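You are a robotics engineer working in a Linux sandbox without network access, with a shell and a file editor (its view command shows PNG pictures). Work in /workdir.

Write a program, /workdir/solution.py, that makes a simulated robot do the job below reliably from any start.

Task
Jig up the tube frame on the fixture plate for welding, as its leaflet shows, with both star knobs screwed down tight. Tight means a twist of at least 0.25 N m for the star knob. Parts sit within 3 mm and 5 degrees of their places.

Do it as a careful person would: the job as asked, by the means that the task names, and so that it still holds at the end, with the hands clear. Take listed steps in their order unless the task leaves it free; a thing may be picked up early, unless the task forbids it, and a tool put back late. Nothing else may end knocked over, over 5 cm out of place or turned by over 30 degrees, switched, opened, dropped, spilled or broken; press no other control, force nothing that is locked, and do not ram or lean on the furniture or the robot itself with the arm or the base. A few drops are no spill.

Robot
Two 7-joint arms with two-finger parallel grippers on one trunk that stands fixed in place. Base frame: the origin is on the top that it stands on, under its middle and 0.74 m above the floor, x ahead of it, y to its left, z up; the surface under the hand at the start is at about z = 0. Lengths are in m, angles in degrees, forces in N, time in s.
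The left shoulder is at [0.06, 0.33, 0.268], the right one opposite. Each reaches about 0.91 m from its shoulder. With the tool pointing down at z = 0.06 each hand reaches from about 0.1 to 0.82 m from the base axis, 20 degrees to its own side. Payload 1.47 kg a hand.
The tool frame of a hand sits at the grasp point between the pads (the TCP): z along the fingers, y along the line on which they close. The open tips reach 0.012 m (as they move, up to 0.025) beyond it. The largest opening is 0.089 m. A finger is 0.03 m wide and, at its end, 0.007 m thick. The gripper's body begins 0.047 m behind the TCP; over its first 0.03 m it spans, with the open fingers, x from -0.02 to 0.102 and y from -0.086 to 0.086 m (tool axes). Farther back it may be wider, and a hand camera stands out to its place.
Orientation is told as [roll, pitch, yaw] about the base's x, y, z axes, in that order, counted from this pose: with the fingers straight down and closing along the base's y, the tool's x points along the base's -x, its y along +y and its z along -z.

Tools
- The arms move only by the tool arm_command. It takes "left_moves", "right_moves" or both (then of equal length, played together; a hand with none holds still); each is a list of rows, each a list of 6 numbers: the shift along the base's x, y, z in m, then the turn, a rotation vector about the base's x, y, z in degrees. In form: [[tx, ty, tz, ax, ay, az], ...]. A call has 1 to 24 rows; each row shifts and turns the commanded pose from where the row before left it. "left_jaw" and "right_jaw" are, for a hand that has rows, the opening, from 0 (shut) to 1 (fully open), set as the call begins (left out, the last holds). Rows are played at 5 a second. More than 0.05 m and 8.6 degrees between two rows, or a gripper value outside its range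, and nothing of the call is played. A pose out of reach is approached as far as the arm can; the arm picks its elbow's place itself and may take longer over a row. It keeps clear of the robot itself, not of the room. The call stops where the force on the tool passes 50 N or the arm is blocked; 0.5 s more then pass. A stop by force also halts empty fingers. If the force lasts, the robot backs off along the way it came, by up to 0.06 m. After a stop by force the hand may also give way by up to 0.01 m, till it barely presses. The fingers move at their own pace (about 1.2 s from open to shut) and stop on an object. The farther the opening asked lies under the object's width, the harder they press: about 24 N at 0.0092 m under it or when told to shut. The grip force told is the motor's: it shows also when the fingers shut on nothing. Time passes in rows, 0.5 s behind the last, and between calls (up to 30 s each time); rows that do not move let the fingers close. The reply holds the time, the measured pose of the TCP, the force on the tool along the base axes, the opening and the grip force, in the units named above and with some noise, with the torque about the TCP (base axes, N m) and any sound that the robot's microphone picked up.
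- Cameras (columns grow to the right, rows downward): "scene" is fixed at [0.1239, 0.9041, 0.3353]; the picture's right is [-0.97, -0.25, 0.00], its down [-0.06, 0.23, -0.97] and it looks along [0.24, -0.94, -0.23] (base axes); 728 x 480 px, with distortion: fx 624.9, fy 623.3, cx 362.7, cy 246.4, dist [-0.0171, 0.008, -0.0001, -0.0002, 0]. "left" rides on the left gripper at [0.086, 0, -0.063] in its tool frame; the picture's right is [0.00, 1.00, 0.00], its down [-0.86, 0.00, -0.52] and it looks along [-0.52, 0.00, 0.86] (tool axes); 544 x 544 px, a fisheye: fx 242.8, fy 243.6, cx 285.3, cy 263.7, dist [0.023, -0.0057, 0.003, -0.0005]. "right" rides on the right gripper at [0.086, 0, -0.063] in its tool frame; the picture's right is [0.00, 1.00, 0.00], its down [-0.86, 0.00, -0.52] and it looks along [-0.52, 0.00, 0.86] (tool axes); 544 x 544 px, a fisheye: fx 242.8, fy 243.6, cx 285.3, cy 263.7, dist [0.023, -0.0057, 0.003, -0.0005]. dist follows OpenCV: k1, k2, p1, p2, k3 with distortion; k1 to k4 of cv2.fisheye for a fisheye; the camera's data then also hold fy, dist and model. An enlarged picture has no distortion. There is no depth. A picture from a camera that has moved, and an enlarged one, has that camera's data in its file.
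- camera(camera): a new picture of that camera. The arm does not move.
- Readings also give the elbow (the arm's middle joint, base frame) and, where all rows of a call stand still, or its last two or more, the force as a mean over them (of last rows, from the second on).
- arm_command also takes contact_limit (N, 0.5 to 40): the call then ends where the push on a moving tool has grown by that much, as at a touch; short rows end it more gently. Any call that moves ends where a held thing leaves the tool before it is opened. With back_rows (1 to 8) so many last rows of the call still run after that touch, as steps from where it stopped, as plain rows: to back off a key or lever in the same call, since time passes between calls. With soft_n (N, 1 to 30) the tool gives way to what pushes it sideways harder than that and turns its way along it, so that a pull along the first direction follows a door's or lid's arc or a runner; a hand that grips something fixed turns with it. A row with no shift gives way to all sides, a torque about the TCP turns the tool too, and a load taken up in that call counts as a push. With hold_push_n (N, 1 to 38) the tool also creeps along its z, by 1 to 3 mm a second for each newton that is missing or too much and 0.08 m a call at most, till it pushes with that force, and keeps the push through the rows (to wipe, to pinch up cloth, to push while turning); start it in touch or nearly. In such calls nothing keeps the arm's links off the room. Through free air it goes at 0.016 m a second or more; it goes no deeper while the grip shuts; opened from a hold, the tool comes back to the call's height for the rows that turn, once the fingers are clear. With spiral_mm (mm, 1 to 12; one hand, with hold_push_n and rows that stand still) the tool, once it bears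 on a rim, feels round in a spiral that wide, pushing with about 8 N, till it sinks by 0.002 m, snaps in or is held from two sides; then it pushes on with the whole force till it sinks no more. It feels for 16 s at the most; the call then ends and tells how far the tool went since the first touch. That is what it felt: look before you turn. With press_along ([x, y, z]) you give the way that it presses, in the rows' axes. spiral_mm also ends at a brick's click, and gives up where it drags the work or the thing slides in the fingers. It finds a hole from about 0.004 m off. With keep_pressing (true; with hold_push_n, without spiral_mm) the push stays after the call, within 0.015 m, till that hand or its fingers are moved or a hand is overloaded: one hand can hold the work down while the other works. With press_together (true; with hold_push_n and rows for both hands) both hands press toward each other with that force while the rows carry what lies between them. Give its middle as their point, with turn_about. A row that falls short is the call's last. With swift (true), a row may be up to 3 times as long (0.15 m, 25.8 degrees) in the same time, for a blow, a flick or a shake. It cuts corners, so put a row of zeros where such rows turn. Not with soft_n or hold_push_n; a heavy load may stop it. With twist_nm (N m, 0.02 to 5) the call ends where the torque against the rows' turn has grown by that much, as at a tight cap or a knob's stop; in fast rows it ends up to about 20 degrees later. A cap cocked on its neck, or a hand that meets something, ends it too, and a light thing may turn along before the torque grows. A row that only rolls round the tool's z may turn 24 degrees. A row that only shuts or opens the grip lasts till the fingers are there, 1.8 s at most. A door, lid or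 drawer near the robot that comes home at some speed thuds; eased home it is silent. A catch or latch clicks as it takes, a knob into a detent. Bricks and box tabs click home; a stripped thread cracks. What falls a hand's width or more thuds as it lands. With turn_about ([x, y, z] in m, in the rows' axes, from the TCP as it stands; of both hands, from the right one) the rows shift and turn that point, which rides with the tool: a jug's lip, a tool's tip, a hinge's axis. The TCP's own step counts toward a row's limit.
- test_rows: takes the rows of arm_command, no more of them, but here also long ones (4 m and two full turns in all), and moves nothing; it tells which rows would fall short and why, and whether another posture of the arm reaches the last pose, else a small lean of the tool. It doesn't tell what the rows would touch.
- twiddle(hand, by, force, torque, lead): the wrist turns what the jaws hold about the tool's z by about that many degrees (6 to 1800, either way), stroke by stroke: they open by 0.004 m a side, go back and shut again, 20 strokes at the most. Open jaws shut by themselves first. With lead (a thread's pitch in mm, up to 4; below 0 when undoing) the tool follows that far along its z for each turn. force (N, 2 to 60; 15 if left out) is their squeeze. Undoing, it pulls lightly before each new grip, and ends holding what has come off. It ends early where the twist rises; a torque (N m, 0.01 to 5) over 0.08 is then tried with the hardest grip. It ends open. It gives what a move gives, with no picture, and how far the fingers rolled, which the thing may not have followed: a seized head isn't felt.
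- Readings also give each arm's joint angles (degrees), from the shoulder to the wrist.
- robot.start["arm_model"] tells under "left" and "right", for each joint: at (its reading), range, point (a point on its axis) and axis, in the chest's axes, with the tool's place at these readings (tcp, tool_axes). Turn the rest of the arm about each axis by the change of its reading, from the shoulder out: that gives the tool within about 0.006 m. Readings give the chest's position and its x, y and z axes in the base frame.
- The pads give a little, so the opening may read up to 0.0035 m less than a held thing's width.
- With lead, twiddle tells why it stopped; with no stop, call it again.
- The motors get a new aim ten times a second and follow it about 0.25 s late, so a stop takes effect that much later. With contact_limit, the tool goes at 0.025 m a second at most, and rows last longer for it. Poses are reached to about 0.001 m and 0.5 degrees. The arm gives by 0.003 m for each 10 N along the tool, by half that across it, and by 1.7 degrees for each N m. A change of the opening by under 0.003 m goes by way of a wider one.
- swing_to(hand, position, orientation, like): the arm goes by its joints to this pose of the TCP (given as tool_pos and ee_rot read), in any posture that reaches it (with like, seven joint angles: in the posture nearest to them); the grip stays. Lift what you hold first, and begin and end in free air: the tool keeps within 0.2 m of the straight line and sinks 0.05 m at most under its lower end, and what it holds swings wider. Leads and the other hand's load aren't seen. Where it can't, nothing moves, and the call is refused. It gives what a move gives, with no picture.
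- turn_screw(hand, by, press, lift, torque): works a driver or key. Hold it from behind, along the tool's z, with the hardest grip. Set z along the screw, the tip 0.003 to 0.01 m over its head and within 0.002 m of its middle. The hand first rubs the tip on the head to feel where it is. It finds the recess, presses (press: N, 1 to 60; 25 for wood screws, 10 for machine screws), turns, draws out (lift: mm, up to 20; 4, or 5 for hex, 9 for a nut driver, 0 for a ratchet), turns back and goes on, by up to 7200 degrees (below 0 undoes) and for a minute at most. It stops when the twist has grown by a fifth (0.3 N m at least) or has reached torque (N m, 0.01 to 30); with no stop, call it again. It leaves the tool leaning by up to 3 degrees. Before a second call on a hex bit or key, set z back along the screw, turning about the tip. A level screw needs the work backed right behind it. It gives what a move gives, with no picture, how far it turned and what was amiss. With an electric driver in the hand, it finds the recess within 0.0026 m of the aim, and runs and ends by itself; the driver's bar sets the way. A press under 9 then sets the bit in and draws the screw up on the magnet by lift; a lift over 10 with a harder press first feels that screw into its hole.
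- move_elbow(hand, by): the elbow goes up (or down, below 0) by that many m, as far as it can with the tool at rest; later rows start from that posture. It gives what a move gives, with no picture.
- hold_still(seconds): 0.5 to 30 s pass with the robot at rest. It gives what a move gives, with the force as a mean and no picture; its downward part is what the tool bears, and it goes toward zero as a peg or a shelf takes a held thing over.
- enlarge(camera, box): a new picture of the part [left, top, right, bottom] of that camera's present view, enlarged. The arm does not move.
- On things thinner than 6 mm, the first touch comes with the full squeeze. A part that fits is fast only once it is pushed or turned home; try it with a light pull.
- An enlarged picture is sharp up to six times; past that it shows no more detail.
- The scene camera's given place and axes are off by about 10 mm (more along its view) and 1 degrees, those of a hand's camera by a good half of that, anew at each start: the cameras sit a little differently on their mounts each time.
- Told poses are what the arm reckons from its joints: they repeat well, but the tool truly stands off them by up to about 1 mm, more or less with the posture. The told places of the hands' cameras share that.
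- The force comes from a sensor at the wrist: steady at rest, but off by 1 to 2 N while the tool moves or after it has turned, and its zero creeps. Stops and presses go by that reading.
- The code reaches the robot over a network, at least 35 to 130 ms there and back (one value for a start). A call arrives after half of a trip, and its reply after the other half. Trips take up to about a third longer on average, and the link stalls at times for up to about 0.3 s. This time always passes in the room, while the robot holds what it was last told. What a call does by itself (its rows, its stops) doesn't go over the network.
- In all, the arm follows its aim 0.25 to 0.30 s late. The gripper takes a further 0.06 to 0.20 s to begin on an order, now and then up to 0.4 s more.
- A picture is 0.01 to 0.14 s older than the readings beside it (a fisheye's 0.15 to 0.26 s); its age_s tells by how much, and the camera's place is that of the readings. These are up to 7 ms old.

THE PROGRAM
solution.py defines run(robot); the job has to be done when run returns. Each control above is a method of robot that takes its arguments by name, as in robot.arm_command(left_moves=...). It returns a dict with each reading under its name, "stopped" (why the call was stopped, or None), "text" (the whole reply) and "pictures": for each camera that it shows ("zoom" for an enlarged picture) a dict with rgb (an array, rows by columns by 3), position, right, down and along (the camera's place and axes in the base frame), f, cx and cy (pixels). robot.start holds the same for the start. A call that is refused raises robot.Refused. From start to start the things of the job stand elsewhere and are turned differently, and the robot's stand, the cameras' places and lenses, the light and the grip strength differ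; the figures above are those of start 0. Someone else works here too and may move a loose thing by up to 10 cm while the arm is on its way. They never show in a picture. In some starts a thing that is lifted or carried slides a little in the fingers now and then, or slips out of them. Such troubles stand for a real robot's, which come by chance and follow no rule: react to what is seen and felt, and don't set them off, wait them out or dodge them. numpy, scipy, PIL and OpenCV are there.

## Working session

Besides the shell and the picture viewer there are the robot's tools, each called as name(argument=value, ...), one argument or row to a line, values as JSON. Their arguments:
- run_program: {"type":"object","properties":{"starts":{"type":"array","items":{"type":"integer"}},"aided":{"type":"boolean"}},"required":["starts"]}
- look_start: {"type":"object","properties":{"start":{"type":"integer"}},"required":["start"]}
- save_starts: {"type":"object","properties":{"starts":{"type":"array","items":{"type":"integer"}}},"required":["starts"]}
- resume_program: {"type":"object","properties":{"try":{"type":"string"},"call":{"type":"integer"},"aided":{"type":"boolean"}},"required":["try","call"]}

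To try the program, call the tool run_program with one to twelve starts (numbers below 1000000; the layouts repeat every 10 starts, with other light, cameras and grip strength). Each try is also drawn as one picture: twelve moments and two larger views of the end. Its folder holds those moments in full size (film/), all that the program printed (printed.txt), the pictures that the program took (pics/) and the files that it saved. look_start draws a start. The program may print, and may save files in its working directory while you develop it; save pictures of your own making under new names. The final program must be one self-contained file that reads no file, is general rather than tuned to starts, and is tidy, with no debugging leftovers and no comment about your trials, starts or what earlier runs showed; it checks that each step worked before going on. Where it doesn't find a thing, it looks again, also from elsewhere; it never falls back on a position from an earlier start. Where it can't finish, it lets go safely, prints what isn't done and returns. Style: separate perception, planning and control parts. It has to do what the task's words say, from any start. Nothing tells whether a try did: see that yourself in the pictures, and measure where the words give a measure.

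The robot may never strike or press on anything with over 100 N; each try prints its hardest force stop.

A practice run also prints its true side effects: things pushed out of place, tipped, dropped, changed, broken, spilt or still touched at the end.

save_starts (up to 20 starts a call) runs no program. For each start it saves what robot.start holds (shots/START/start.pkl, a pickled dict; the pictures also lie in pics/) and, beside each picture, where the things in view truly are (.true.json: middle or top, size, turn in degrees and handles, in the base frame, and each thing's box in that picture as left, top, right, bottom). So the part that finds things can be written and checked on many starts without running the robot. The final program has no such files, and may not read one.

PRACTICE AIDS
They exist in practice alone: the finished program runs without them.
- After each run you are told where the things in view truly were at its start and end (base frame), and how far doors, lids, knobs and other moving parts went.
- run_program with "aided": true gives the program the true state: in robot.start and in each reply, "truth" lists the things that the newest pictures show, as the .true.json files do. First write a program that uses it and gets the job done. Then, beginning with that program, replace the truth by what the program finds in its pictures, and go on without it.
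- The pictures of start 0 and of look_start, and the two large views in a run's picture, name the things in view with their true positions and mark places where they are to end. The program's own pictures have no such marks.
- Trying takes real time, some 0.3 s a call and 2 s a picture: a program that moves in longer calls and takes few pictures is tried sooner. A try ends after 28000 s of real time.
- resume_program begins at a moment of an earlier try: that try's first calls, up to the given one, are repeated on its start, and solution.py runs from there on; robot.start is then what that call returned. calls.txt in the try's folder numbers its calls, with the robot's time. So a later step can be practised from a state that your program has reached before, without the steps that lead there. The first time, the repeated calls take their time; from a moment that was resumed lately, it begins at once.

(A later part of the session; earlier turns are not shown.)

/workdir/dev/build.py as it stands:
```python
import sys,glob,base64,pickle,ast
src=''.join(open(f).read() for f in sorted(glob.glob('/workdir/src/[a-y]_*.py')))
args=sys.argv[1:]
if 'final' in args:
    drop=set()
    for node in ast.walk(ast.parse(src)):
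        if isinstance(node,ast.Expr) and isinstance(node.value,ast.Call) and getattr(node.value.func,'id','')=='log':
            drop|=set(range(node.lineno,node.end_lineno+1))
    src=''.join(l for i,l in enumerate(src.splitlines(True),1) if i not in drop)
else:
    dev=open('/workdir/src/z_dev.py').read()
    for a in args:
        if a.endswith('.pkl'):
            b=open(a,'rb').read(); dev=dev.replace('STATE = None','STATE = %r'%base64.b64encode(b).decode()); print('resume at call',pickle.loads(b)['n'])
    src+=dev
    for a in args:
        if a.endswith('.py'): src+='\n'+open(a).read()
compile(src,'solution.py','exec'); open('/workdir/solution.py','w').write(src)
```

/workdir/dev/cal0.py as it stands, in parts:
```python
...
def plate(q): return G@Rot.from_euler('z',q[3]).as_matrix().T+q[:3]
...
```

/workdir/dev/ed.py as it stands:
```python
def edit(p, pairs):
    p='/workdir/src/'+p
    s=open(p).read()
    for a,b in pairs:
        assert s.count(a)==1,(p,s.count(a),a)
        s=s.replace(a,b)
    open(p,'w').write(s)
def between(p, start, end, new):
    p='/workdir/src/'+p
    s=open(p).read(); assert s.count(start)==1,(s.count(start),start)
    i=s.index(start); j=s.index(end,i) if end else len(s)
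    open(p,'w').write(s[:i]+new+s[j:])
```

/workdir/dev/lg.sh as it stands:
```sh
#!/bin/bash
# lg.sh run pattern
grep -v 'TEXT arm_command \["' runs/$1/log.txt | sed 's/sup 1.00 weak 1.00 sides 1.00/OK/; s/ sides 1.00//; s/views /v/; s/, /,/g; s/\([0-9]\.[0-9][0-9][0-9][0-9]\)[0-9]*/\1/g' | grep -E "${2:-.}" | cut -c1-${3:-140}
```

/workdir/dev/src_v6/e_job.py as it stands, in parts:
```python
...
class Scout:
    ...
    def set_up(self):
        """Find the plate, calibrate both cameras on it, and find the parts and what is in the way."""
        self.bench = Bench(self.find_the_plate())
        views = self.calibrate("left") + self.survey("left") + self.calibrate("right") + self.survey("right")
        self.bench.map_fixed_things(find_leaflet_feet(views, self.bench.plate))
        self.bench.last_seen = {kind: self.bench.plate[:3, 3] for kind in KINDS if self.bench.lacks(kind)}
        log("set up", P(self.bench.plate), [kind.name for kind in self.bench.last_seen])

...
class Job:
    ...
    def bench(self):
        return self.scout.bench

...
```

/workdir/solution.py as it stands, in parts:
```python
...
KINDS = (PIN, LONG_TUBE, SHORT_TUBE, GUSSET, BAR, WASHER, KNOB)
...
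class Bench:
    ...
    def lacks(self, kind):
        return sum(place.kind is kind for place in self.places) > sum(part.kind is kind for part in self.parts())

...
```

run_program(
  starts=[65,75,66,70,71,72,74,77],
  aided=true,
)

```text
start 65: the program ran to its end; ended at 1005 s after 560 calls; force stops 0; side effects: none; picture: runs/031_start65/film.png
truly, at the start (base frame, m): stop pin middle [0.227, -0.09, 0.029], turned -90.0 degrees; stop pin middle [0.227, -0.142, 0.029], turned -90.0 degrees; stop pin middle [0.227, -0.194, 0.029], turned -90.0 degrees; stop pin middle [0.279, -0.09, 0.029], turned -90.0 degrees; stop pin middle [0.279, -0.142, 0.029], turned -90.0 degrees; stop pin middle [0.279, -0.194, 0.029], turned -90.0 degrees; long tube middle [0.295, 0.309, 0.01], turned 0.0 degrees; short tube middle [0.307, 0.401, 0.01], turned -1.0 degrees; corner gusset middle [0.373, -0.102, 0.016], turned -90.0 degrees; clamp bar middle [0.45, -0.2, 0.006], turned -2.0 degrees; clamp washer middle [0.334, -0.11, 0.014], turned -90.0 degrees; long tube middle [0.317, 0.358, 0.01], turned 0.0 degrees; short tube middle [0.164, 0.464, 0.01], turned -2.0 degrees; corner gusset middle [0.373, -0.182, 0.016], turned -90.0 degrees; clamp bar middle [0.509, -0.119, 0.006], turned 0.0 degrees; clamp washer middle [0.334, -0.172, 0.014], turned -90.0 degrees
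truly, at the end (base frame, m): stop pin middle [0.427, 0.19, 0.039], turned -90.0 degrees; stop pin middle [0.427, 0.04, 0.039], turned -89.0 degrees; stop pin middle [0.327, -0.01, 0.039], turned -90.0 degrees; stop pin middle [0.327, 0.24, 0.039], turned -90.0 degrees; stop pin middle [0.227, 0.19, 0.039], turned -90.0 degrees; stop pin middle [0.227, 0.04, 0.039], turned -90.0 degrees; long tube middle [0.249, 0.115, 0.044], turned -90.0 degrees; short tube middle [0.327, 0.012, 0.044], turned 0.0 degrees; corner gusset middle [0.377, 0.04, 0.038], turned 45.0 degrees; clamp bar middle [0.328, 0.065, 0.06], turned -90.0 degrees; clamp washer middle [0.327, 0.166, 0.068], turned -104.0 degrees; long tube middle [0.405, 0.113, 0.044], turned 90.0 degrees; short tube middle [0.327, 0.218, 0.044], turned 180.0 degrees; corner gusset middle [0.277, 0.19, 0.038], turned -135.0 degrees; clamp bar middle [0.327, 0.165, 0.06], turned 90.0 degrees; clamp washer middle [0.327, 0.065, 0.068], turned -90.0 degrees
Trying again: the stop pin slipped out of the fingers.
The frame is jigged up.

start 75: the program ran to its end; ended at 1429 s after 817 calls; force stops 0; side effects: none; picture: runs/031_start75/film.png
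truly, at the start (base frame, m): stop pin middle [0.227, -0.09, 0.029], turned -90.0 degrees; stop pin middle [0.227, -0.142, 0.029], turned -90.0 degrees; stop pin middle [0.227, -0.194, 0.029], turned -90.0 degrees; stop pin middle [0.279, -0.09, 0.029], turned -90.0 degrees; stop pin middle [0.279, -0.142, 0.029], turned -90.0 degrees; stop pin middle [0.279, -0.194, 0.029], turned -90.0 degrees; long tube middle [0.295, 0.309, 0.01], turned 0.0 degrees; short tube middle [0.307, 0.401, 0.01], turned -1.0 degrees; corner gusset middle [0.373, -0.102, 0.016], turned -90.0 degrees; clamp bar middle [0.45, -0.2, 0.006], turned -2.0 degrees; clamp washer middle [0.334, -0.11, 0.014], turned -90.0 degrees; long tube middle [0.317, 0.358, 0.01], turned 0.0 degrees; short tube middle [0.164, 0.464, 0.01], turned -2.0 degrees; corner gusset middle [0.373, -0.182, 0.016], turned -90.0 degrees; clamp bar middle [0.509, -0.119, 0.006], turned 0.0 degrees; clamp washer middle [0.334, -0.172, 0.014], turned -90.0 degrees
truly, at the end (base frame, m): stop pin middle [0.427, 0.19, 0.039], turned -90.0 degrees; stop pin middle [0.427, 0.04, 0.039], turned -90.0 degrees; stop pin middle [0.327, -0.01, 0.039], turned -90.0 degrees; stop pin middle [0.327, 0.24, 0.039], turned -90.0 degrees; stop pin middle [0.227, 0.19, 0.039], turned -90.0 degrees; stop pin middle [0.227, 0.04, 0.039], turned -90.0 degrees; long tube middle [0.249, 0.115, 0.044], turned -90.0 degrees; short tube middle [0.327, 0.012, 0.044], turned 0.0 degrees; corner gusset middle [0.377, 0.04, 0.038], turned 45.0 degrees; clamp bar middle [0.327, 0.065, 0.06], turned -90.0 degrees; clamp washer middle [0.327, 0.165, 0.068], turned -90.0 degrees; long tube middle [0.405, 0.115, 0.044], turned 90.0 degrees;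 short tube middle [0.326, 0.218, 0.044], turned 180.0 degrees; corner gusset middle [0.277, 0.19, 0.038], turned -135.0 degrees; clamp bar middle [0.327, 0.165, 0.06], turned 90.0 degrees; clamp washer middle [0.327, 0.065, 0.068], turned -90.0 degrees
Trying again: the long tube is not where it was.
The frame is jigged up.

start 66: the program ran to its end; ended at 984 s after 520 calls; force stops 0; side effects: none; picture: runs/031_start66/film.png
truly, at the start (base frame, m): stop pin middle [0.227, -0.19, 0.029], turned -90.0 degrees; stop pin middle [0.227, -0.242, 0.029], turned -90.0 degrees; stop pin middle [0.227, -0.294, 0.029], turned -90.0 degrees; stop pin middle [0.279, -0.19, 0.029], turned -90.0 degrees; stop pin middle [0.279, -0.242, 0.029], turned -90.0 degrees; stop pin middle [0.279, -0.294, 0.029], turned -90.0 degrees; long tube middle [0.274, 0.213, 0.01], turned -3.0 degrees; short tube middle [0.317, 0.309, 0.01], turned 3.0 degrees; corner gusset middle [0.373, -0.202, 0.016], turned -90.0 degrees; clamp bar middle [0.441, -0.269, 0.006], turned 2.0 degrees; clamp washer middle [0.334, -0.21, 0.014], turned -90.0 degrees; long tube middle [0.317, 0.258, 0.01], turned 0.0 degrees; short tube middle [0.32, 0.349, 0.01], turned 0.0 degrees; corner gusset middle [0.373, -0.282, 0.016], turned -90.0 degrees; clamp bar middle [0.503, -0.289, 0.006], turned 1.0 degrees; clamp washer middle [0.334, -0.272, 0.014], turned -90.0 degrees
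truly, at the end (base frame, m): stop pin middle [0.427, 0.09, 0.039], turned -90.0 degrees; stop pin middle [0.427, -0.06, 0.039], turned -89.0 degrees; stop pin middle [0.327, -0.11, 0.039], turned -92.0 degrees; stop pin middle [0.327, 0.14, 0.039], turned -90.0 degrees; stop pin middle [0.227, 0.09, 0.039], turned -90.0 degrees; stop pin middle [0.227, -0.06, 0.039], turned -90.0 degrees; long tube middle [0.249, 0.015, 0.044], turned -90.0 degrees; short tube middle [0.327, -0.088, 0.044], turned -1.0 degrees; corner gusset middle [0.377, -0.06, 0.038], turned 45.0 degrees; clamp bar middle [0.327, 0.066, 0.06], turned 90.0 degrees; clamp washer middle [0.328, 0.065, 0.068], turned -90.0 degrees; long tube middle [0.405, 0.015, 0.044], turned 90.0 degrees; short tube middle [0.328, 0.118, 0.044], turned 179.0 degrees; corner gusset middle [0.277, 0.09, 0.038], turned -135.0 degrees; clamp bar middle [0.327, -0.035, 0.06], turned 90.0 degrees; clamp washer middle [0.327, -0.035, 0.068], turned -89.0 degrees
The frame is jigged up.

start 70: the program ran to its end; ended at 1066 s after 597 calls; force stops 0; side effects: none; picture: runs/031_start70/film.png
truly, at the start (base frame, m): stop pin middle [0.227, -0.19, 0.029], turned -90.0 degrees; stop pin middle [0.227, -0.242, 0.029], turned -90.0 degrees; stop pin middle [0.227, -0.294, 0.029], turned -90.0 degrees; stop pin middle [0.279, -0.19, 0.029], turned -90.0 degrees; stop pin middle [0.279, -0.242, 0.029], turned -90.0 degrees; stop pin middle [0.279, -0.294, 0.029], turned -90.0 degrees; long tube middle [0.309, 0.207, 0.01], turned 7.0 degrees; short tube middle [0.27, 0.313, 0.01], turned 0.0 degrees; corner gusset middle [0.373, -0.202, 0.016], turned -90.0 degrees; clamp bar middle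 [0.441, -0.27, 0.006], turned -1.0 degrees; clamp washer middle [0.334, -0.21, 0.014], turned -90.0 degrees; long tube middle [0.304, 0.26, 0.01], turned -1.0 degrees; short tube middle [0.292, 0.354, 0.01], turned 0.0 degrees; corner gusset middle [0.373, -0.282, 0.016], turned -90.0 degrees; clamp bar middle [0.498, -0.279, 0.006], turned 8.0 degrees; clamp washer middle [0.334, -0.266, 0.014], turned -92.0 degrees
truly, at the end (base frame, m): stop pin middle [0.427, 0.09, 0.039], turned -90.0 degrees; stop pin middle [0.427, -0.06, 0.039], turned -90.0 degrees; stop pin middle [0.327, -0.11, 0.039], turned -90.0 degrees; stop pin middle [0.327, 0.14, 0.039], turned -90.0 degrees; stop pin middle [0.227, 0.09, 0.039], turned -91.0 degrees; stop pin middle [0.227, -0.06, 0.039], turned -90.0 degrees; long tube middle [0.249, 0.015, 0.044], turned -90.0 degrees; short tube middle [0.326, -0.088, 0.044], turned 0.0 degrees; corner gusset middle [0.377, -0.06, 0.038], turned 45.0 degrees; clamp bar middle [0.328, 0.065, 0.06], turned -90.0 degrees; clamp washer middle [0.327, 0.065, 0.068], turned -90.0 degrees; long tube middle [0.405, 0.015, 0.044], turned 90.0 degrees; short tube middle [0.327, 0.118, 0.044], turned 180.0 degrees; corner gusset middle [0.277, 0.09, 0.038], turned -135.0 degrees; clamp bar middle [0.327, -0.034, 0.06], turned 90.0 degrees; clamp washer middle [0.327, -0.035, 0.068], turned -92.0 degrees
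Trying again: the short tube is not where it was.
The frame is jigged up.

start 71: the program ran to its end; ended at 1128 s after 617 calls; force stops 0; side effects: none; picture: runs/031_start71/film.png
truly, at the start (base frame, m): stop pin middle [0.227, -0.19, 0.029], turned -90.0 degrees; stop pin middle [0.227, -0.242, 0.029], turned -90.0 degrees; stop pin middle [0.227, -0.294, 0.029], turned -90.0 degrees; stop pin middle [0.279, -0.19, 0.029], turned -90.0 degrees; stop pin middle [0.279, -0.242, 0.029], turned -90.0 degrees; stop pin middle [0.279, -0.294, 0.029], turned -90.0 degrees; long tube middle [0.301, 0.207, 0.01], turned 8.0 degrees; short tube middle [0.331, 0.316, 0.01], turned -2.0 degrees; corner gusset middle [0.373, -0.202, 0.016], turned -90.0 degrees; clamp bar middle [0.439, -0.29, 0.006], turned -6.0 degrees; clamp washer middle [0.334, -0.21, 0.014], turned -90.0 degrees; long tube middle [0.317, 0.258, 0.01], turned 0.0 degrees; short tube middle [0.292, 0.354, 0.01], turned 0.0 degrees; corner gusset middle [0.373, -0.282, 0.016], turned -90.0 degrees; clamp bar middle [0.504, -0.261, 0.006], turned -3.0 degrees; clamp washer middle [0.334, -0.272, 0.014], turned -90.0 degrees
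truly, at the end (base frame, m): stop pin middle [0.427, 0.09, 0.039], turned -90.0 degrees; stop pin middle [0.427, -0.06, 0.039], turned -90.0 degrees; stop pin middle [0.327, -0.11, 0.039], turned -90.0 degrees; stop pin middle [0.327, 0.14, 0.039], turned -90.0 degrees; stop pin middle [0.227, 0.09, 0.039], turned -91.0 degrees; stop pin middle [0.227, -0.06, 0.039], turned -90.0 degrees; long tube middle [0.249, 0.015, 0.044], turned -90.0 degrees; short tube middle [0.326, -0.088, 0.044], turned 0.0 degrees; corner gusset middle [0.377, -0.06, 0.038], turned 45.0 degrees; clamp bar middle [0.327, 0.066, 0.06], turned -90.0 degrees; clamp washer middle [0.327, 0.066, 0.068], turned -90.0 degrees; long tube middle [0.405, 0.015, 0.044], turned 90.0 degrees; short tube middle [0.327, 0.118, 0.044], turned 180.0 degrees; corner gusset middle [0.277, 0.09, 0.038], turned -135.0 degrees; clamp bar middle [0.327, -0.034, 0.06], turned -90.0 degrees; clamp washer middle [0.328, -0.035, 0.068], turned -89.0 degrees
Trying again: the fingers met something on their way to the star knob.
The frame is jigged up.

start 72: the program ran to its end; ended at 929 s after 514 calls; force stops 0; side effects: none; picture: runs/031_start72/film.png
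truly, at the start (base frame, m): stop pin middle [0.227, -0.19, 0.029], turned -90.0 degrees; stop pin middle [0.227, -0.242, 0.029], turned -90.0 degrees; stop pin middle [0.227, -0.294, 0.029], turned -90.0 degrees; stop pin middle [0.279, -0.19, 0.029], turned -90.0 degrees; stop pin middle [0.279, -0.242, 0.029], turned -90.0 degrees; stop pin middle [0.279, -0.294, 0.029], turned -90.0 degrees; long tube middle [0.285, 0.214, 0.01], turned -5.0 degrees; short tube middle [0.248, 0.311, 0.01], turned 4.0 degrees; corner gusset middle [0.373, -0.202, 0.016], turned -90.0 degrees; clamp bar middle [0.445, -0.294, 0.006], turned 0.0 degrees; clamp washer middle [0.334, -0.21, 0.014], turned -90.0 degrees; long tube middle [0.319, 0.263, 0.01], turned -2.0 degrees; short tube middle [0.269, 0.357, 0.01], turned 1.0 degrees; corner gusset middle [0.373, -0.282, 0.016], turned -90.0 degrees; clamp bar middle [0.498, -0.249, 0.006], turned -6.0 degrees; clamp washer middle [0.334, -0.272, 0.014], turned -90.0 degrees
truly, at the end (base frame, m): stop pin middle [0.427, 0.09, 0.039], turned -90.0 degrees; stop pin middle [0.427, -0.06, 0.039], turned -90.0 degrees; stop pin middle [0.327, -0.11, 0.039], turned -90.0 degrees; stop pin middle [0.327, 0.14, 0.039], turned -90.0 degrees; stop pin middle [0.227, 0.09, 0.039], turned -90.0 degrees; stop pin middle [0.227, -0.06, 0.039], turned -90.0 degrees; long tube middle [0.249, 0.016, 0.044], turned -90.0 degrees; short tube middle [0.326, -0.088, 0.044], turned 0.0 degrees; corner gusset middle [0.377, -0.06, 0.038], turned 45.0 degrees; clamp bar middle [0.327, -0.036, 0.06], turned 88.0 degrees; clamp washer middle [0.327, 0.065, 0.068], turned -90.0 degrees; long tube middle [0.405, 0.014, 0.044], turned 90.0 degrees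; short tube middle [0.328, 0.118, 0.044], turned 180.0 degrees; corner gusset middle [0.277, 0.09, 0.038], turned -135.0 degrees; clamp bar middle [0.327, 0.065, 0.06], turned -90.0 degrees; clamp washer middle [0.327, -0.034, 0.068], turned -90.0 degrees
The frame is jigged up.

start 74: the program ran to its end; ended at 1027 s after 565 calls; force stops 0; side effects: none; picture: runs/031_start74/film.png
truly, at the start (base frame, m): stop pin middle [0.227, -0.19, 0.029], turned -90.0 degrees; stop pin middle [0.227, -0.242, 0.029], turned -90.0 degrees; stop pin middle [0.227, -0.294, 0.029], turned -90.0 degrees; stop pin middle [0.279, -0.19, 0.029], turned -90.0 degrees; stop pin middle [0.279, -0.242, 0.029], turned -90.0 degrees; stop pin middle [0.279, -0.294, 0.029], turned -90.0 degrees; long tube middle [0.334, 0.208, 0.01], turned 6.0 degrees; short tube middle [0.352, 0.312, 0.01], turned -1.0 degrees; corner gusset middle [0.373, -0.202, 0.016], turned -90.0 degrees; clamp bar middle [0.442, -0.257, 0.006], turned 0.0 degrees; clamp washer middle [0.334, -0.21, 0.014], turned -90.0 degrees; long tube middle [0.312, 0.261, 0.01], turned 1.0 degrees; short tube middle [0.302, 0.359, 0.01], turned -4.0 degrees; corner gusset middle [0.373, -0.282, 0.016], turned -90.0 degrees; clamp bar middle [0.494, -0.233, 0.006], turned -2.0 degrees; clamp washer middle [0.334, -0.272, 0.014], turned -90.0 degrees
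truly, at the end (base frame, m): stop pin middle [0.427, 0.09, 0.039], turned -90.0 degrees; stop pin middle [0.427, -0.06, 0.039], turned -89.0 degrees; stop pin middle [0.327, -0.11, 0.039], turned -90.0 degrees; stop pin middle [0.327, 0.14, 0.039], turned -90.0 degrees; stop pin middle [0.227, 0.09, 0.039], turned -90.0 degrees; stop pin middle [0.227, -0.06, 0.039], turned -90.0 degrees; long tube middle [0.25, 0.014, 0.044], turned -90.0 degrees; short tube middle [0.328, -0.088, 0.044], turned 0.0 degrees; corner gusset middle [0.377, -0.06, 0.038], turned 45.0 degrees; clamp bar middle [0.327, 0.065, 0.06], turned 90.0 degrees; clamp washer middle [0.327, 0.065, 0.068], turned -90.0 degrees; long tube middle [0.405, 0.014, 0.044], turned 90.0 degrees; short tube middle [0.328, 0.118, 0.044], turned -180.0 degrees; corner gusset middle [0.278, 0.089, 0.038], turned -135.0 degrees; clamp bar middle [0.327, -0.034, 0.06], turned -90.0 degrees; clamp washer middle [0.327, -0.034, 0.068], turned -90.0 degrees
Trying again: the star knob is not where it was.
The frame is jigged up.

start 77: the program ran to its end; ended at 956 s after 519 calls; force stops 0; side effects: none; picture: runs/031_start77/film.png
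truly, at the start (base frame, m): stop pin middle [0.227, -0.19, 0.029], turned -90.0 degrees; stop pin middle [0.227, -0.242, 0.029], turned -90.0 degrees; stop pin middle [0.227, -0.294, 0.029], turned -90.0 degrees; stop pin middle [0.279, -0.19, 0.029], turned -90.0 degrees; stop pin middle [0.279, -0.242, 0.029], turned -90.0 degrees; stop pin middle [0.279, -0.294, 0.029], turned -90.0 degrees; long tube middle [0.191, 0.193, 0.01], turned 0.0 degrees; short tube middle [0.246, 0.31, 0.01], turned -5.0 degrees; corner gusset middle [0.373, -0.202, 0.016], turned -90.0 degrees; clamp bar middle [0.444, -0.257, 0.006], turned 1.0 degrees; clamp washer middle [0.334, -0.21, 0.014], turned -90.0 degrees; long tube middle [0.282, 0.258, 0.01], turned -4.0 degrees; short tube middle [0.306, 0.359, 0.01], turned -1.0 degrees; corner gusset middle [0.373, -0.282, 0.016], turned -90.0 degrees; clamp bar middle [0.505, -0.294, 0.006], turned 0.0 degrees; clamp washer middle [0.334, -0.272, 0.014], turned -90.0 degrees
truly, at the end (base frame, m): stop pin middle [0.427, 0.09, 0.039], turned -89.0 degrees; stop pin middle [0.427, -0.06, 0.039], turned -96.0 degrees; stop pin middle [0.327, -0.11, 0.039], turned -90.0 degrees; stop pin middle [0.327, 0.14, 0.039], turned -90.0 degrees; stop pin middle [0.227, 0.09, 0.039], turned -90.0 degrees; stop pin middle [0.227, -0.06, 0.039], turned -90.0 degrees; long tube middle [0.249, 0.015, 0.044], turned -90.0 degrees; short tube middle [0.327, -0.088, 0.044], turned 0.0 degrees; corner gusset middle [0.377, -0.06, 0.038], turned 45.0 degrees; clamp bar middle [0.327, 0.065, 0.06], turned 90.0 degrees; clamp washer middle [0.327, 0.066, 0.068], turned -90.0 degrees; long tube middle [0.405, 0.015, 0.044], turned 90.0 degrees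; short tube middle [0.328, 0.118, 0.044], turned -180.0 degrees; corner gusset middle [0.277, 0.09, 0.038], turned -135.0 degrees; clamp bar middle [0.327, -0.035, 0.06], turned -90.0 degrees; clamp washer middle [0.327, -0.034, 0.068], turned -90.0 degrees
The frame is jigged up.
```

```bash
cd /workdir; echo 75; dev/lg.sh 031_start75 "." 190 | awk '/not where it was/{f=1} f{print; n++} n>34{exit}'; echo 71; dev/lg.sh 031_start71 "." 170 | grep -B6 -A14 "met something"; echo knobs; for r in runs/031_*; do dev/lg.sh $(basename $r) "twiddled|  twist" 250 | sed 's/stopped in.*\(torque asked\)/\1/; s/stopped in row/row/; s/(right hand)//; s/(left hand)//' | cut -c1-110; done | head -40
```

```text
75
459 718 MISHAP the long tube is not where it was
460 719 STEP 7 long tube 2
472 728   review short tube ([-0.2,-0.11,-0.05],0.03,0.63) OK v4
484 736 SEARCH long tube [0.316 0.358 0.01 ] TRUE [([254,311,10],0)]
484 736   strays long tube 4 [([253,310,10],0,'m1.30 r0.73'),([254,308,35],22,'m0.82 r0.54'),([313,287,37],32,'m0.43 r0.54')]
499 771   close TRUE [([254,311,10],0)]
499 771   strays long tube 5 [([253,310,10],0,'m1.30 r0.71'),([254,302,34],164,'m0.65 r0.52')]
511 794   review stop pin ([0.17,0.59,-0.32],0.0,1.18) sup 0.95 weak 0.84 v4
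511 794   review stop pin ([0.42,0.48,-0.25],-0.01,1.84) sup 0.97 weak 0.91 v4
511 794   review stop pin ([-0.14,0.36,0.41],0.01,1.57) sup 0.79 weak 0.62 v1
511 794   review stop pin ([0.29,0.57,-0.11],0.0,0.93) sup 0.99 weak 0.96 v3
511 794   review stop pin ([-0.2,0.54,0.08],-0.0,0.29) sup 0.97 weak 0.88 v1
511 794   review stop pin ([0.53,0.37,0.08],-0.0,0.51) sup 0.98 weak 0.88 v2
511 794   review long tube ([-0.46,-0.1,0.02],0.04,0.97) OK v3
512 794   chose left [270.8,310.4,28.3,-0.1,0.1,0.4] [403.0,132.8,62.0,0.0,0.0,89.9] 0
514 799   before grasp ([0.55,0.1,-0.08],-0.04,0.0) OK v1 0.026 0.0171
518 804   down [-0.1,0.4,-0.2,0.0,-0.1,0.3] False [ 0.1 -0.1  0.1] j4 174.4
519 805   shut 0.0201 0.02
525 812   in hand ([0.35,1.09,-0.13],-0.09,0.03) sup 0.95 weak 0.90 v2 2
525 812   local plate [-0.18  0.62  0.07] OK v0
533 820   lowered [0.7,-0.4,-0.3,0.1,-0.1,-0.1] False [-1.2  0.1  0.8]
536 823   inspect ([0.47,-0.29,-0.08],0.01,0.0) OK v1
536 823 STEP 8 short tube 1
537 823   chose left [342.0,400.0,27.9,-0.0,0.0,179.0] [361.8,12.3,62.0,0.0,0.0,179.9] 0
539 828   before grasp ([-0.39,-0.14,0.06],0.01,0.0) sup 0.96 weak 0.86 v1 0.026 0.017
543 832   down [0.6,0.2,0.1,-0.1,-0.2,-0.0] False [-0.3 -0.1  0.1] j4 163.8
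544 834   shut 0.0201 0.02
549 840   in hand ([0.04,-0.26,0.11],-0.17,0.2) sup 0.96 weak 0.86 v2 2
549 840   local plate [ 0.25 -0.01  0.53] sup 0.97 weak 0.97 v0
557 848   lowered [0.2,-0.4,-0.5,-0.2,-0.2,-0.2] False [0.9 0.6 0.7]
560 851   inspect ([0.03,-0.1,-0.28],-0.07,0.0) sup 0.99 weak 0.97 v1
560 851 STEP 9 short tube 1
561 851   chose left [199.4,462.2,27.9,-0.1,-0.1,178.2] [289.5,217.4,62.0,0.0,0.0,-0.1] 0
563 856   before grasp ([-0.27,-0.15,-0.07],-0.01,0.0) sup 0.94 weak 0.76 v1 0.026 0.0171
567 861   down [-0.5,-0.0,-0.6,0.0,0.4,0.1] False [0.  0.1 0.3] j4 178.4
71
524 855   twist 0.0385 [0.0,0.0,0.0,-0.0,0.0,-0.6] stopped in row 3 (left hand): the torque grew by the amount asked; the commanded pose is now the measured one [ 0.08 -0
526 858 STEP 17 star knob 1
527 858   chose left [594.5,263.6,28.1,0.0,-0.0,268.6] [327.3,-33.5,99.1,0.0,0.0,257.2] 0
530 865   before grasp ([0.18,-0.43,0.06],-0.51,0.0) sup 0.93 weak 0.79 v1 0.0418 0.015
534 870   down [-0.3,0.1,8.8,-0.0,-0.0,-0.1] True [0.  0.7 0.1] j4 112.4
538 875   down [-0.5,-0.2,3.3,0.3,-0.2,-0.2] True [-0.4  0.5 -0.1] j4 112.9
538 875 MISHAP the fingers met something on their way to the star knob
539 876 STEP 17 star knob 2
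563 895 SEARCH star knob [0.594 0.264 0.009] TRUE []
563 895   strays star knob 4 [([592,264,10],1,'m1.16 r0.42'),([456,423,21],105,'m0.72 r0.14')]
575 934   close TRUE []
575 934   strays star knob 4 [([592,264,11],0,'m1.18 r0.42'),([578,248,66],45,'m0.74 r0.12')]
576 934   chose left [593.1,263.8,29.9,-0.2,0.1,268.4] [327.3,-33.5,99.1,0.0,0.0,257.2] 0
578 949   before grasp ([-1.63,-0.07,0.8],-0.01,0.0) sup 0.86 weak 0.54 v1 0.0418 0.015
582 954   down [0.5,-0.1,0.8,-0.1,-0.2,0.0] False [0.2 0.  0.3] j4 112.2
583 956   shut 0.04 0.0380
588 963   in hand ([2.14,-0.15,-2.72],0.11,0.54) sup 0.95 weak 0.89 v1 1
588 963   local plate [-0.04 -0.03 -0.2 ] sup 0.98 weak 0.98 v0
593 970   lowered [-0.0,-0.5,7.5,-0.2,-0.1,0.1] True [-0.2 -0.1  0.3]
595 980   started [-3.1,-1.1,-1.2,0.0,-0.2,-285.3] [-0.3 -1.5  3.9] [-0.2   0.14 -0.02]
596 981   pull [-3.0,-1.0,-1.2,-0.1,-0.3,-285.4] stopped in row 2 (left hand): the force on the tool changed by as much as was asked; the commanded pose now lies on the r
knobs
514 819   twiddled 0.0 the twist at the wrist rose to the torque asked for [-0.01  0.01 -0.02]
516 822   twist 0.0389 [0.0,-0.1,0.0,-0.1,-0.1,-0.3] row 3 : the torque grew by the amount asked; the commande
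542 985   twiddled -0.0 the twist at the wrist rose to the torque asked for [ 0.04  0.   -0.03]
544 988   twist 0.0383 [0.0,0.0,0.0,0.0,0.0,-0.4] row 3 : the torque grew by the amount asked; the commanded p
474 794   twiddled -0.0 the twist at the wrist rose to the torque asked for [-0.18  0.07  0.07]
476 797   twist 0.0395 [0.0,0.0,0.0,0.1,0.0,-0.4] row 3 : the torque grew by the amount asked; the commanded p
502 960   twiddled -0.0001 the twist at the wrist rose to the torque asked for [-0.14  0.06  0.05]
504 964   twist 0.0387 [-0.1,-0.1,0.0,-0.0,-0.3,-0.5] row 3 : the torque grew by the amount asked; the command
552 880   twiddled -0.0 the twist at the wrist rose to the torque asked for [ 0.09 -0.1  -0.02]
554 882   twist 0.0388 [0.0,0.1,0.0,-0.1,-0.1,-0.5] row 3 : the torque grew by the amount asked; the commanded
579 1045   twiddled -0.0 the twist at the wrist rose to the torque asked for [ 0.   -0.08 -0.02]
581 1048   twist 0.0385 [0.0,0.3,-0.1,0.0,-0.1,-1.7] row 4 : the torque grew by the amount asked; the commande
522 852   twiddled -0.0 the twist at the wrist rose to the torque asked for [0.02 0.05 0.04]
524 855   twist 0.0385 [0.0,0.0,0.0,-0.0,0.0,-0.6] row 3 : the torque grew by the amount asked; the commanded 
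599 1104   twiddled -0.0001 the twist at the wrist rose to the torque asked for [ 0.02 -0.01  0.03]
601 1107   twist 0.0385 [0.1,0.1,-0.1,-0.1,0.0,-0.8] row 3 : the torque grew by the amount asked; the commande
468 745   twiddled -0.0 the twist at the wrist rose to the torque asked for [-1.12  0.1  -0.05]
470 748   twist 0.0388 [0.0,0.0,0.0,0.0,-0.1,-0.2] row 3 : the torque grew by the amount asked; the commanded 
496 908   twiddled -0.0 the twist at the wrist rose to the torque asked for [-1.08  0.06  0.  ]
498 912   twist 0.0384 [0.0,0.2,0.0,0.0,0.0,-0.9] row 3 : the torque grew by the amount asked; the commanded p
477 768   twiddled -0.0 the twist at the wrist rose to the torque asked for [0.15 0.24 0.  ]
479 770   twist 0.0389 [0.0,0.1,0.1,-0.0,0.1,-0.6] row 2 : the torque grew by the amount asked; the commanded 
547 1005   twiddled -0.0 the twist at the wrist rose to the torque asked for [0.12 0.23 0.  ]
549 1007   twist 0.0389 [0.1,0.2,0.1,0.2,-0.1,-0.8] row 3 : the torque grew by the amount asked; the commanded
771 1242   twiddled 0.0 the twist at the wrist rose to the torque asked for [-0.07 -0.14  0.  ]
773 1244   twist 0.0387 [0.0,0.1,0.0,-0.1,0.4,-0.5] row 3 : the torque grew by the amount asked; the commanded
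799 1407   twiddled -0.0 the twist at the wrist rose to the torque asked for [ 0.04 -0.09  0.01]
801 1410   twist 0.0384 [0.0,0.2,0.0,0.0,-0.0,-0.7] row 3 : the torque grew by the amount asked; the commanded
473 766   twiddled -0.0 the twist at the wrist rose to the torque asked for [-0.03  0.19 -0.05]
475 769   twist 0.0389 [0.0,0.0,0.0,-0.0,-0.0,-0.3] row 3 : the torque grew by the amount asked; the commanded
501 934   twiddled -0.0 the twist at the wrist rose to the torque asked for [ 0.01  0.14 -0.04]
503 937   twist 0.0389 [0.0,0.0,0.0,0.0,0.2,-0.6] row 3 : the torque grew by the amount asked; the commanded p
```

View /workdir/runs/031_start75/film.png

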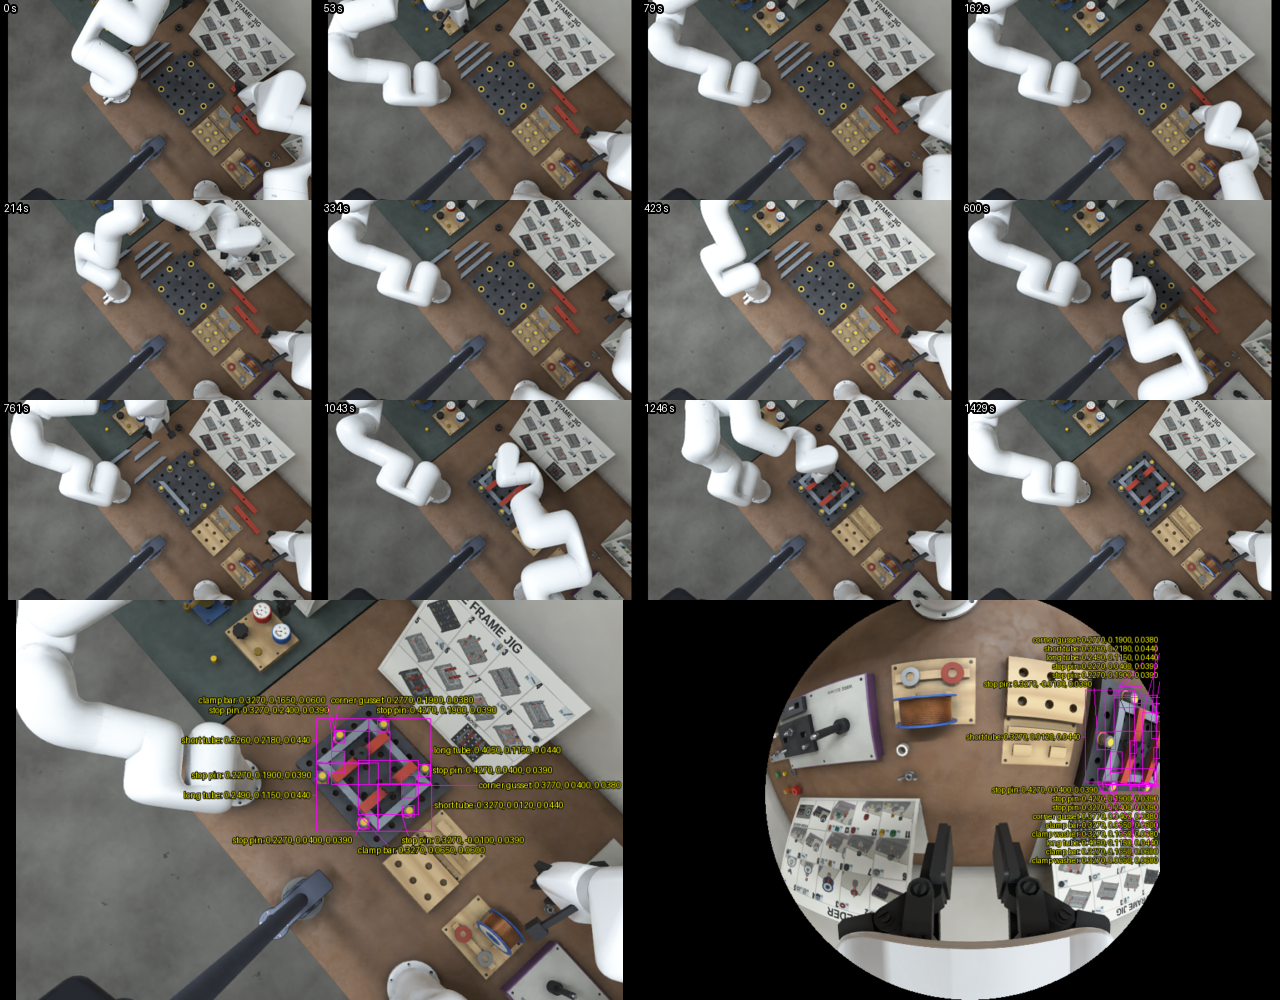

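```bash
cd /workdir; dev/lg.sh 031_start75 "survey|set up|SEARCH|strays|close|STEP 0|calibrated|UNWIND" 330 | awk '$1<330' | head -40; python3 dev/build.py final; cp solution.py /tmp/final_v6.py; python3 -c "import ast;ast.parse(open('solution.py').read())"; grep -c "" solution.py; grep -n "log(\|pickle\|open(\|truth" solution.py
```

```text
2 2 UNWIND [-81.1 -23.2  62.  115.3  21.   77.  154. ]
16 22 calibrated left ([-1.6,-3.24,11.63],0.37,0.65) ([325.53,114.84,34.37],-0.06,0.0) 4
29 36 survey left [('ube',316,358,20),('ube',306,401,20),('ube',294,309,20),('nob',520,387,20),('nob',498,220,20)]
43 68 calibrated right ([-2.23,-1.32,1.52],0.17,0.3) ([327.25,115.38,34.52],0.22,0.0) 4
56 81 survey right [('ube',316,358,20),('ube',306,401,20),('ube',294,309,20),('nob',520,387,20),('nob',498,220,20),('pin',224,-90,51),('pin',276,-90,51),('pin',276,-142,51),('pin',224,-142,51),('pin',276,-194,51),('pin',224,-194,51),('bar',506,-120,12),('set',370,-183,20),('set',370,-103,20),('her',331,-111,16),('bar',447,-201,1
56 81 set up ([325.53,114.84,34.0],-0.06,0.0) ['short tube']
56 81 STEP 0 stop pin 1
68 109 SEARCH short tube [0.326 0.115 0.034] TRUE [([164,464,10],0)]
68 109   strays short tube 4 [([271,-11,53],84,'m0.62 r0.26'),([223,186,65],95,'m0.63 r0.24'),([220,44,51],79,'m0.58 r0.25')]
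80 135 SEARCH short tube [0.43  0.005 0.03 ] TRUE [([164,464,10],0)]
80 135   strays short tube 4 [([336,-112,45],85,'m0.93 r0.43'),([325,-122,23],87,'m0.66 r0.41'),([541,93,22],62,'m0.59 r0.31')]
95 164   close TRUE [([164,464,10],0)]
95 164   strays short tube 5 [([324,-140,13],88,'m0.79 r0.39')]
109 182 SEARCH short tube [0.43  0.225 0.03 ] TRUE [([164,464,10],0)]
109 182   strays short tube 4 [([535,51,15],157,'m0.69 r0.49'),([523,213,33],171,'m0.63 r0.36'),([539,122,31],30,'m0.61 r0.31')]
124 214   close TRUE [([164,464,10],0)]
124 214   strays short tube 5 []
139 232   close TRUE [([164,464,10],0)]
139 232   strays short tube 5 []
153 252 SEARCH short tube [0.19  0.005 0.03 ] TRUE [([164,464,10],0)]
153 252   strays short tube 4 [([331,173,77],96,'m0.63 r0.17'),([341,81,88],88,'m0.61 r0.15')]
167 282 SEARCH short tube [0.19  0.225 0.03 ] TRUE [([164,464,10],0)]
167 282   strays short tube 4 []
181 311 SEARCH short tube [ 0.43  -0.205  0.03 ] TRUE [([164,464,10],0)]
181 311   strays short tube 4 [([333,-141,40],87,'m0.83 r0.45'),([589,-102,62],89,'m0.72 r0.33'),([361,-61,48],30,'m0.71 r0.32')]
196 344   close TRUE [([164,464,10],0)]
196 344   strays short tube 5 [([322,-142,16],79,'m0.65 r0.35')]
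211 365   close TRUE [([164,464,10],0)]
211 365   strays short tube 5 []
226 383   close TRUE [([164,464,10],0)]
226 383   strays short tube 5 [([329,-46,24],1,'m0.57 r0.42')]
240 405 SEARCH short tube [0.43  0.435 0.03 ] TRUE [([164,464,10],0)]
240 405   strays short tube 4 [([559,551,54],86,'m0.83 r0.41'),([562,557,30],87,'m0.68 r0.35'),([336,488,15],14,'m0.45 r0.23')]
252 434   close TRUE [([164,464,10],0)]
252 434   strays short tube 4 [([585,549,71],92,'m0.64 r0.25')]
264 448   close TRUE [([164,464,10],0)]
264 448   strays short tube 4 [([566,551,62],81,'m0.62 r0.24')]
278 465 SEARCH short tube [ 0.19  -0.205  0.03 ] TRUE [([164,464,10],0)]
278 465   strays short tube 4 [([285,152,77],175,'m0.90 r0.04'),([312,203,51],85,'m0.83 r-0.00'),([380,-24,40],19,'m0.62 r0.21')]
292 491 SEARCH short tube [0.19  0.435 0.03 ] TRUE [([164,464,10],0)]
2290
```

```bash
cd /workdir; cat > /tmp/e3.py <<'E'
exec(open('/workdir/dev/ed.py').read())
edit('e_job.py',[
('''        self.bench.last_seen = {kind: self.bench.plate[:3, 3] for kind in KINDS if self.bench.lacks(kind)}
''','''        for kind in filter(self.bench.lacks, KINDS):  # begin to search beside its like
            others = (part.middle for part in self.bench.loose if part.kind is kind)
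            self.bench.last_seen[kind] = next(others, self.bench.plate[:3, 3])
'''),
])
E
python3 /tmp/e3.py; python3 dev/build.py final; cp solution.py /tmp/final_v6.py; rm -rf dev/src_v6; cp -r src dev/src_v6
python3 - <<'E'
import ast,re,builtins
src=open('/workdir/solution.py').read(); t=ast.parse(src)
defs=[n.name for n in ast.walk(t) if isinstance(n,(ast.FunctionDef,ast.ClassDef))]+[x.id for n in t.body if isinstance(n,ast.Assign) for x in n.targets if isinstance(x,ast.Name)]
print('unused',[d for d in defs if len(re.findall(r'\b'+d+r'\b',src))<2 and d!='run'])
stored={n.id for n in ast.walk(t) if isinstance(n,ast.Name) and isinstance(n.ctx,ast.Store)}|set(defs)|{a.arg for n in ast.walk(t) if isinstance(n,ast.arguments) for a in n.args+n.kwonlyargs+[x for x in (n.vararg,n.kwarg) if x]}|{(a.asname or a.name) for n in ast.walk(t) if isinstance(n,(ast.Import,ast.ImportFrom)) for a in n.names}|{n.name for n in ast.walk(t) if isinstance(n,ast.ExceptHandler)}
print('undefined',{n.id for n in ast.walk(t) if isinstance(n,ast.Name) and isinstance(n.ctx,ast.Load)}-stored-set(dir(builtins)))
print('longest',max(map(len,src.split('\n'))))
E
grep -n "#" solution.py | grep -v "====" | cut -c1-150 | sed -n 1,200p | grep -i "trial\|earlier\|run\b\|start [0-9]\|debug\|todo\|seen in\|test"; grep -n "print(" solution.py; python3 -c "import sys; sys.path.insert(0,'/workdir'); import solution; print('imports')"; sed -n '/^class Scout/,/def look_from/p' solution.py
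```

```text
unused ['__post_init__']
undefined set()
longest 132
1990:                print(f"Trying again: {mishap}.")
2283:        print("Not in place: " + ", ".join(undone) if undone else "The frame is jigged up.")
2291:        print(f"Giving up: {mishap}.")
imports
class Scout:
    """Moves the cameras about, and keeps the bench up to date."""

    def __init__(self, team):
        self.team, self.bench = team, None

    def arm(self, side):
        return self.team.use(side, self.bench.plate)

    def set_up(self):
        """Find the plate, calibrate both cameras on it, and find the parts and what is in the way."""
        self.bench = Bench(self.find_the_plate())
        views = self.calibrate("left") + self.survey("left") + self.calibrate("right") + self.survey("right")
        self.bench.map_fixed_things(find_leaflet_feet(views, self.bench.plate))
        for kind in filter(self.bench.lacks, KINDS):  # begin to search beside its like
            others = (part.middle for part in self.bench.loose if part.kind is kind)
            self.bench.last_seen[kind] = next(others, self.bench.plate[:3, 3])

    def find_the_plate(self):
        def views():
            for arm in self.team.arms.values():
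                yield arm.view(arm.lens)
            for x, y, arm in itertools.product((0.35, 0.45), (0.15, 0.3), self.team.arms.values()):
                yield from self.tour(arm, [np.array([x, OUTWARD[arm.side] * y, 0.3, 0, 0, 0])])

        for plate in map(find_plate, views()):
            if plate is not None:
                return make_pose(*plate[:2, 3], PLATE_HEIGHT, yaw=yaw_of(plate))
        raise Mishap("the fixture plate was not found")

    @staticmethod
    def tour(arm, stances):
        """A picture from each stance, or from a little above it, as far as the arm gets there."""
        return (arm.look() for stance in stances if arm.try_to_travel([stance, raised(stance, 0.03)]))

    def calibrate(self, side):
        """Measure how a camera sits on its hand; the left arm's reckoning of the plate leads."""
        arm, views, plates = self.arm(side), [], []
        stances = calibration_stances(self.bench.plate, side)
        for view in self.tour(arm, stances + [raised(stance, 0.03) for stance in stances]):
            plate = find_plate(view)
            if plate is not None:
                views.append(view)
                plates.append(plate)
            if len(views) == len(stances):
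                break
        if len(views) < 3:
            raise Mishap(f"the {side} camera does not make out the plate")
        arm.mount_error, plate = calibrate(views, plates)
        if side == "left":
            self.bench = Bench(make_pose(*plate[:2, 3], PLATE_HEIGHT, yaw=yaw_of(plate)))
        arm.frame = plate @ inverse(self.bench.plate)
        for view in views:
            view.camera = inverse(arm.frame) @ view.camera @ arm.mount_error
        return views

    def survey(self, side):
        """Look over one side of the table and note the parts that stand there."""
        stances = survey_stances(self.bench.plate, side)
        views = list(self.tour(self.arm(side), stances))
        if len(views) < 2:
            raise Mishap(f"the {side} arm cannot look over the table")
        centre = np.mean(stances, axis=0)[:2] - [0.03, 0]
        found = [(Part(kind, fit.pose), fit) for kind in KINDS
                 for fit in find_parts(views, kind, centre, 0.3, RACK_FLOORS.get(kind, 0.0))]
        for part in distinct(found):
            if self.bench.side_of(part.middle) == side and self.bench.is_new(part):
                self.bench.note(part)
        return views

    def look_from(self, arm, eyes, point=None, radius=None):
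```

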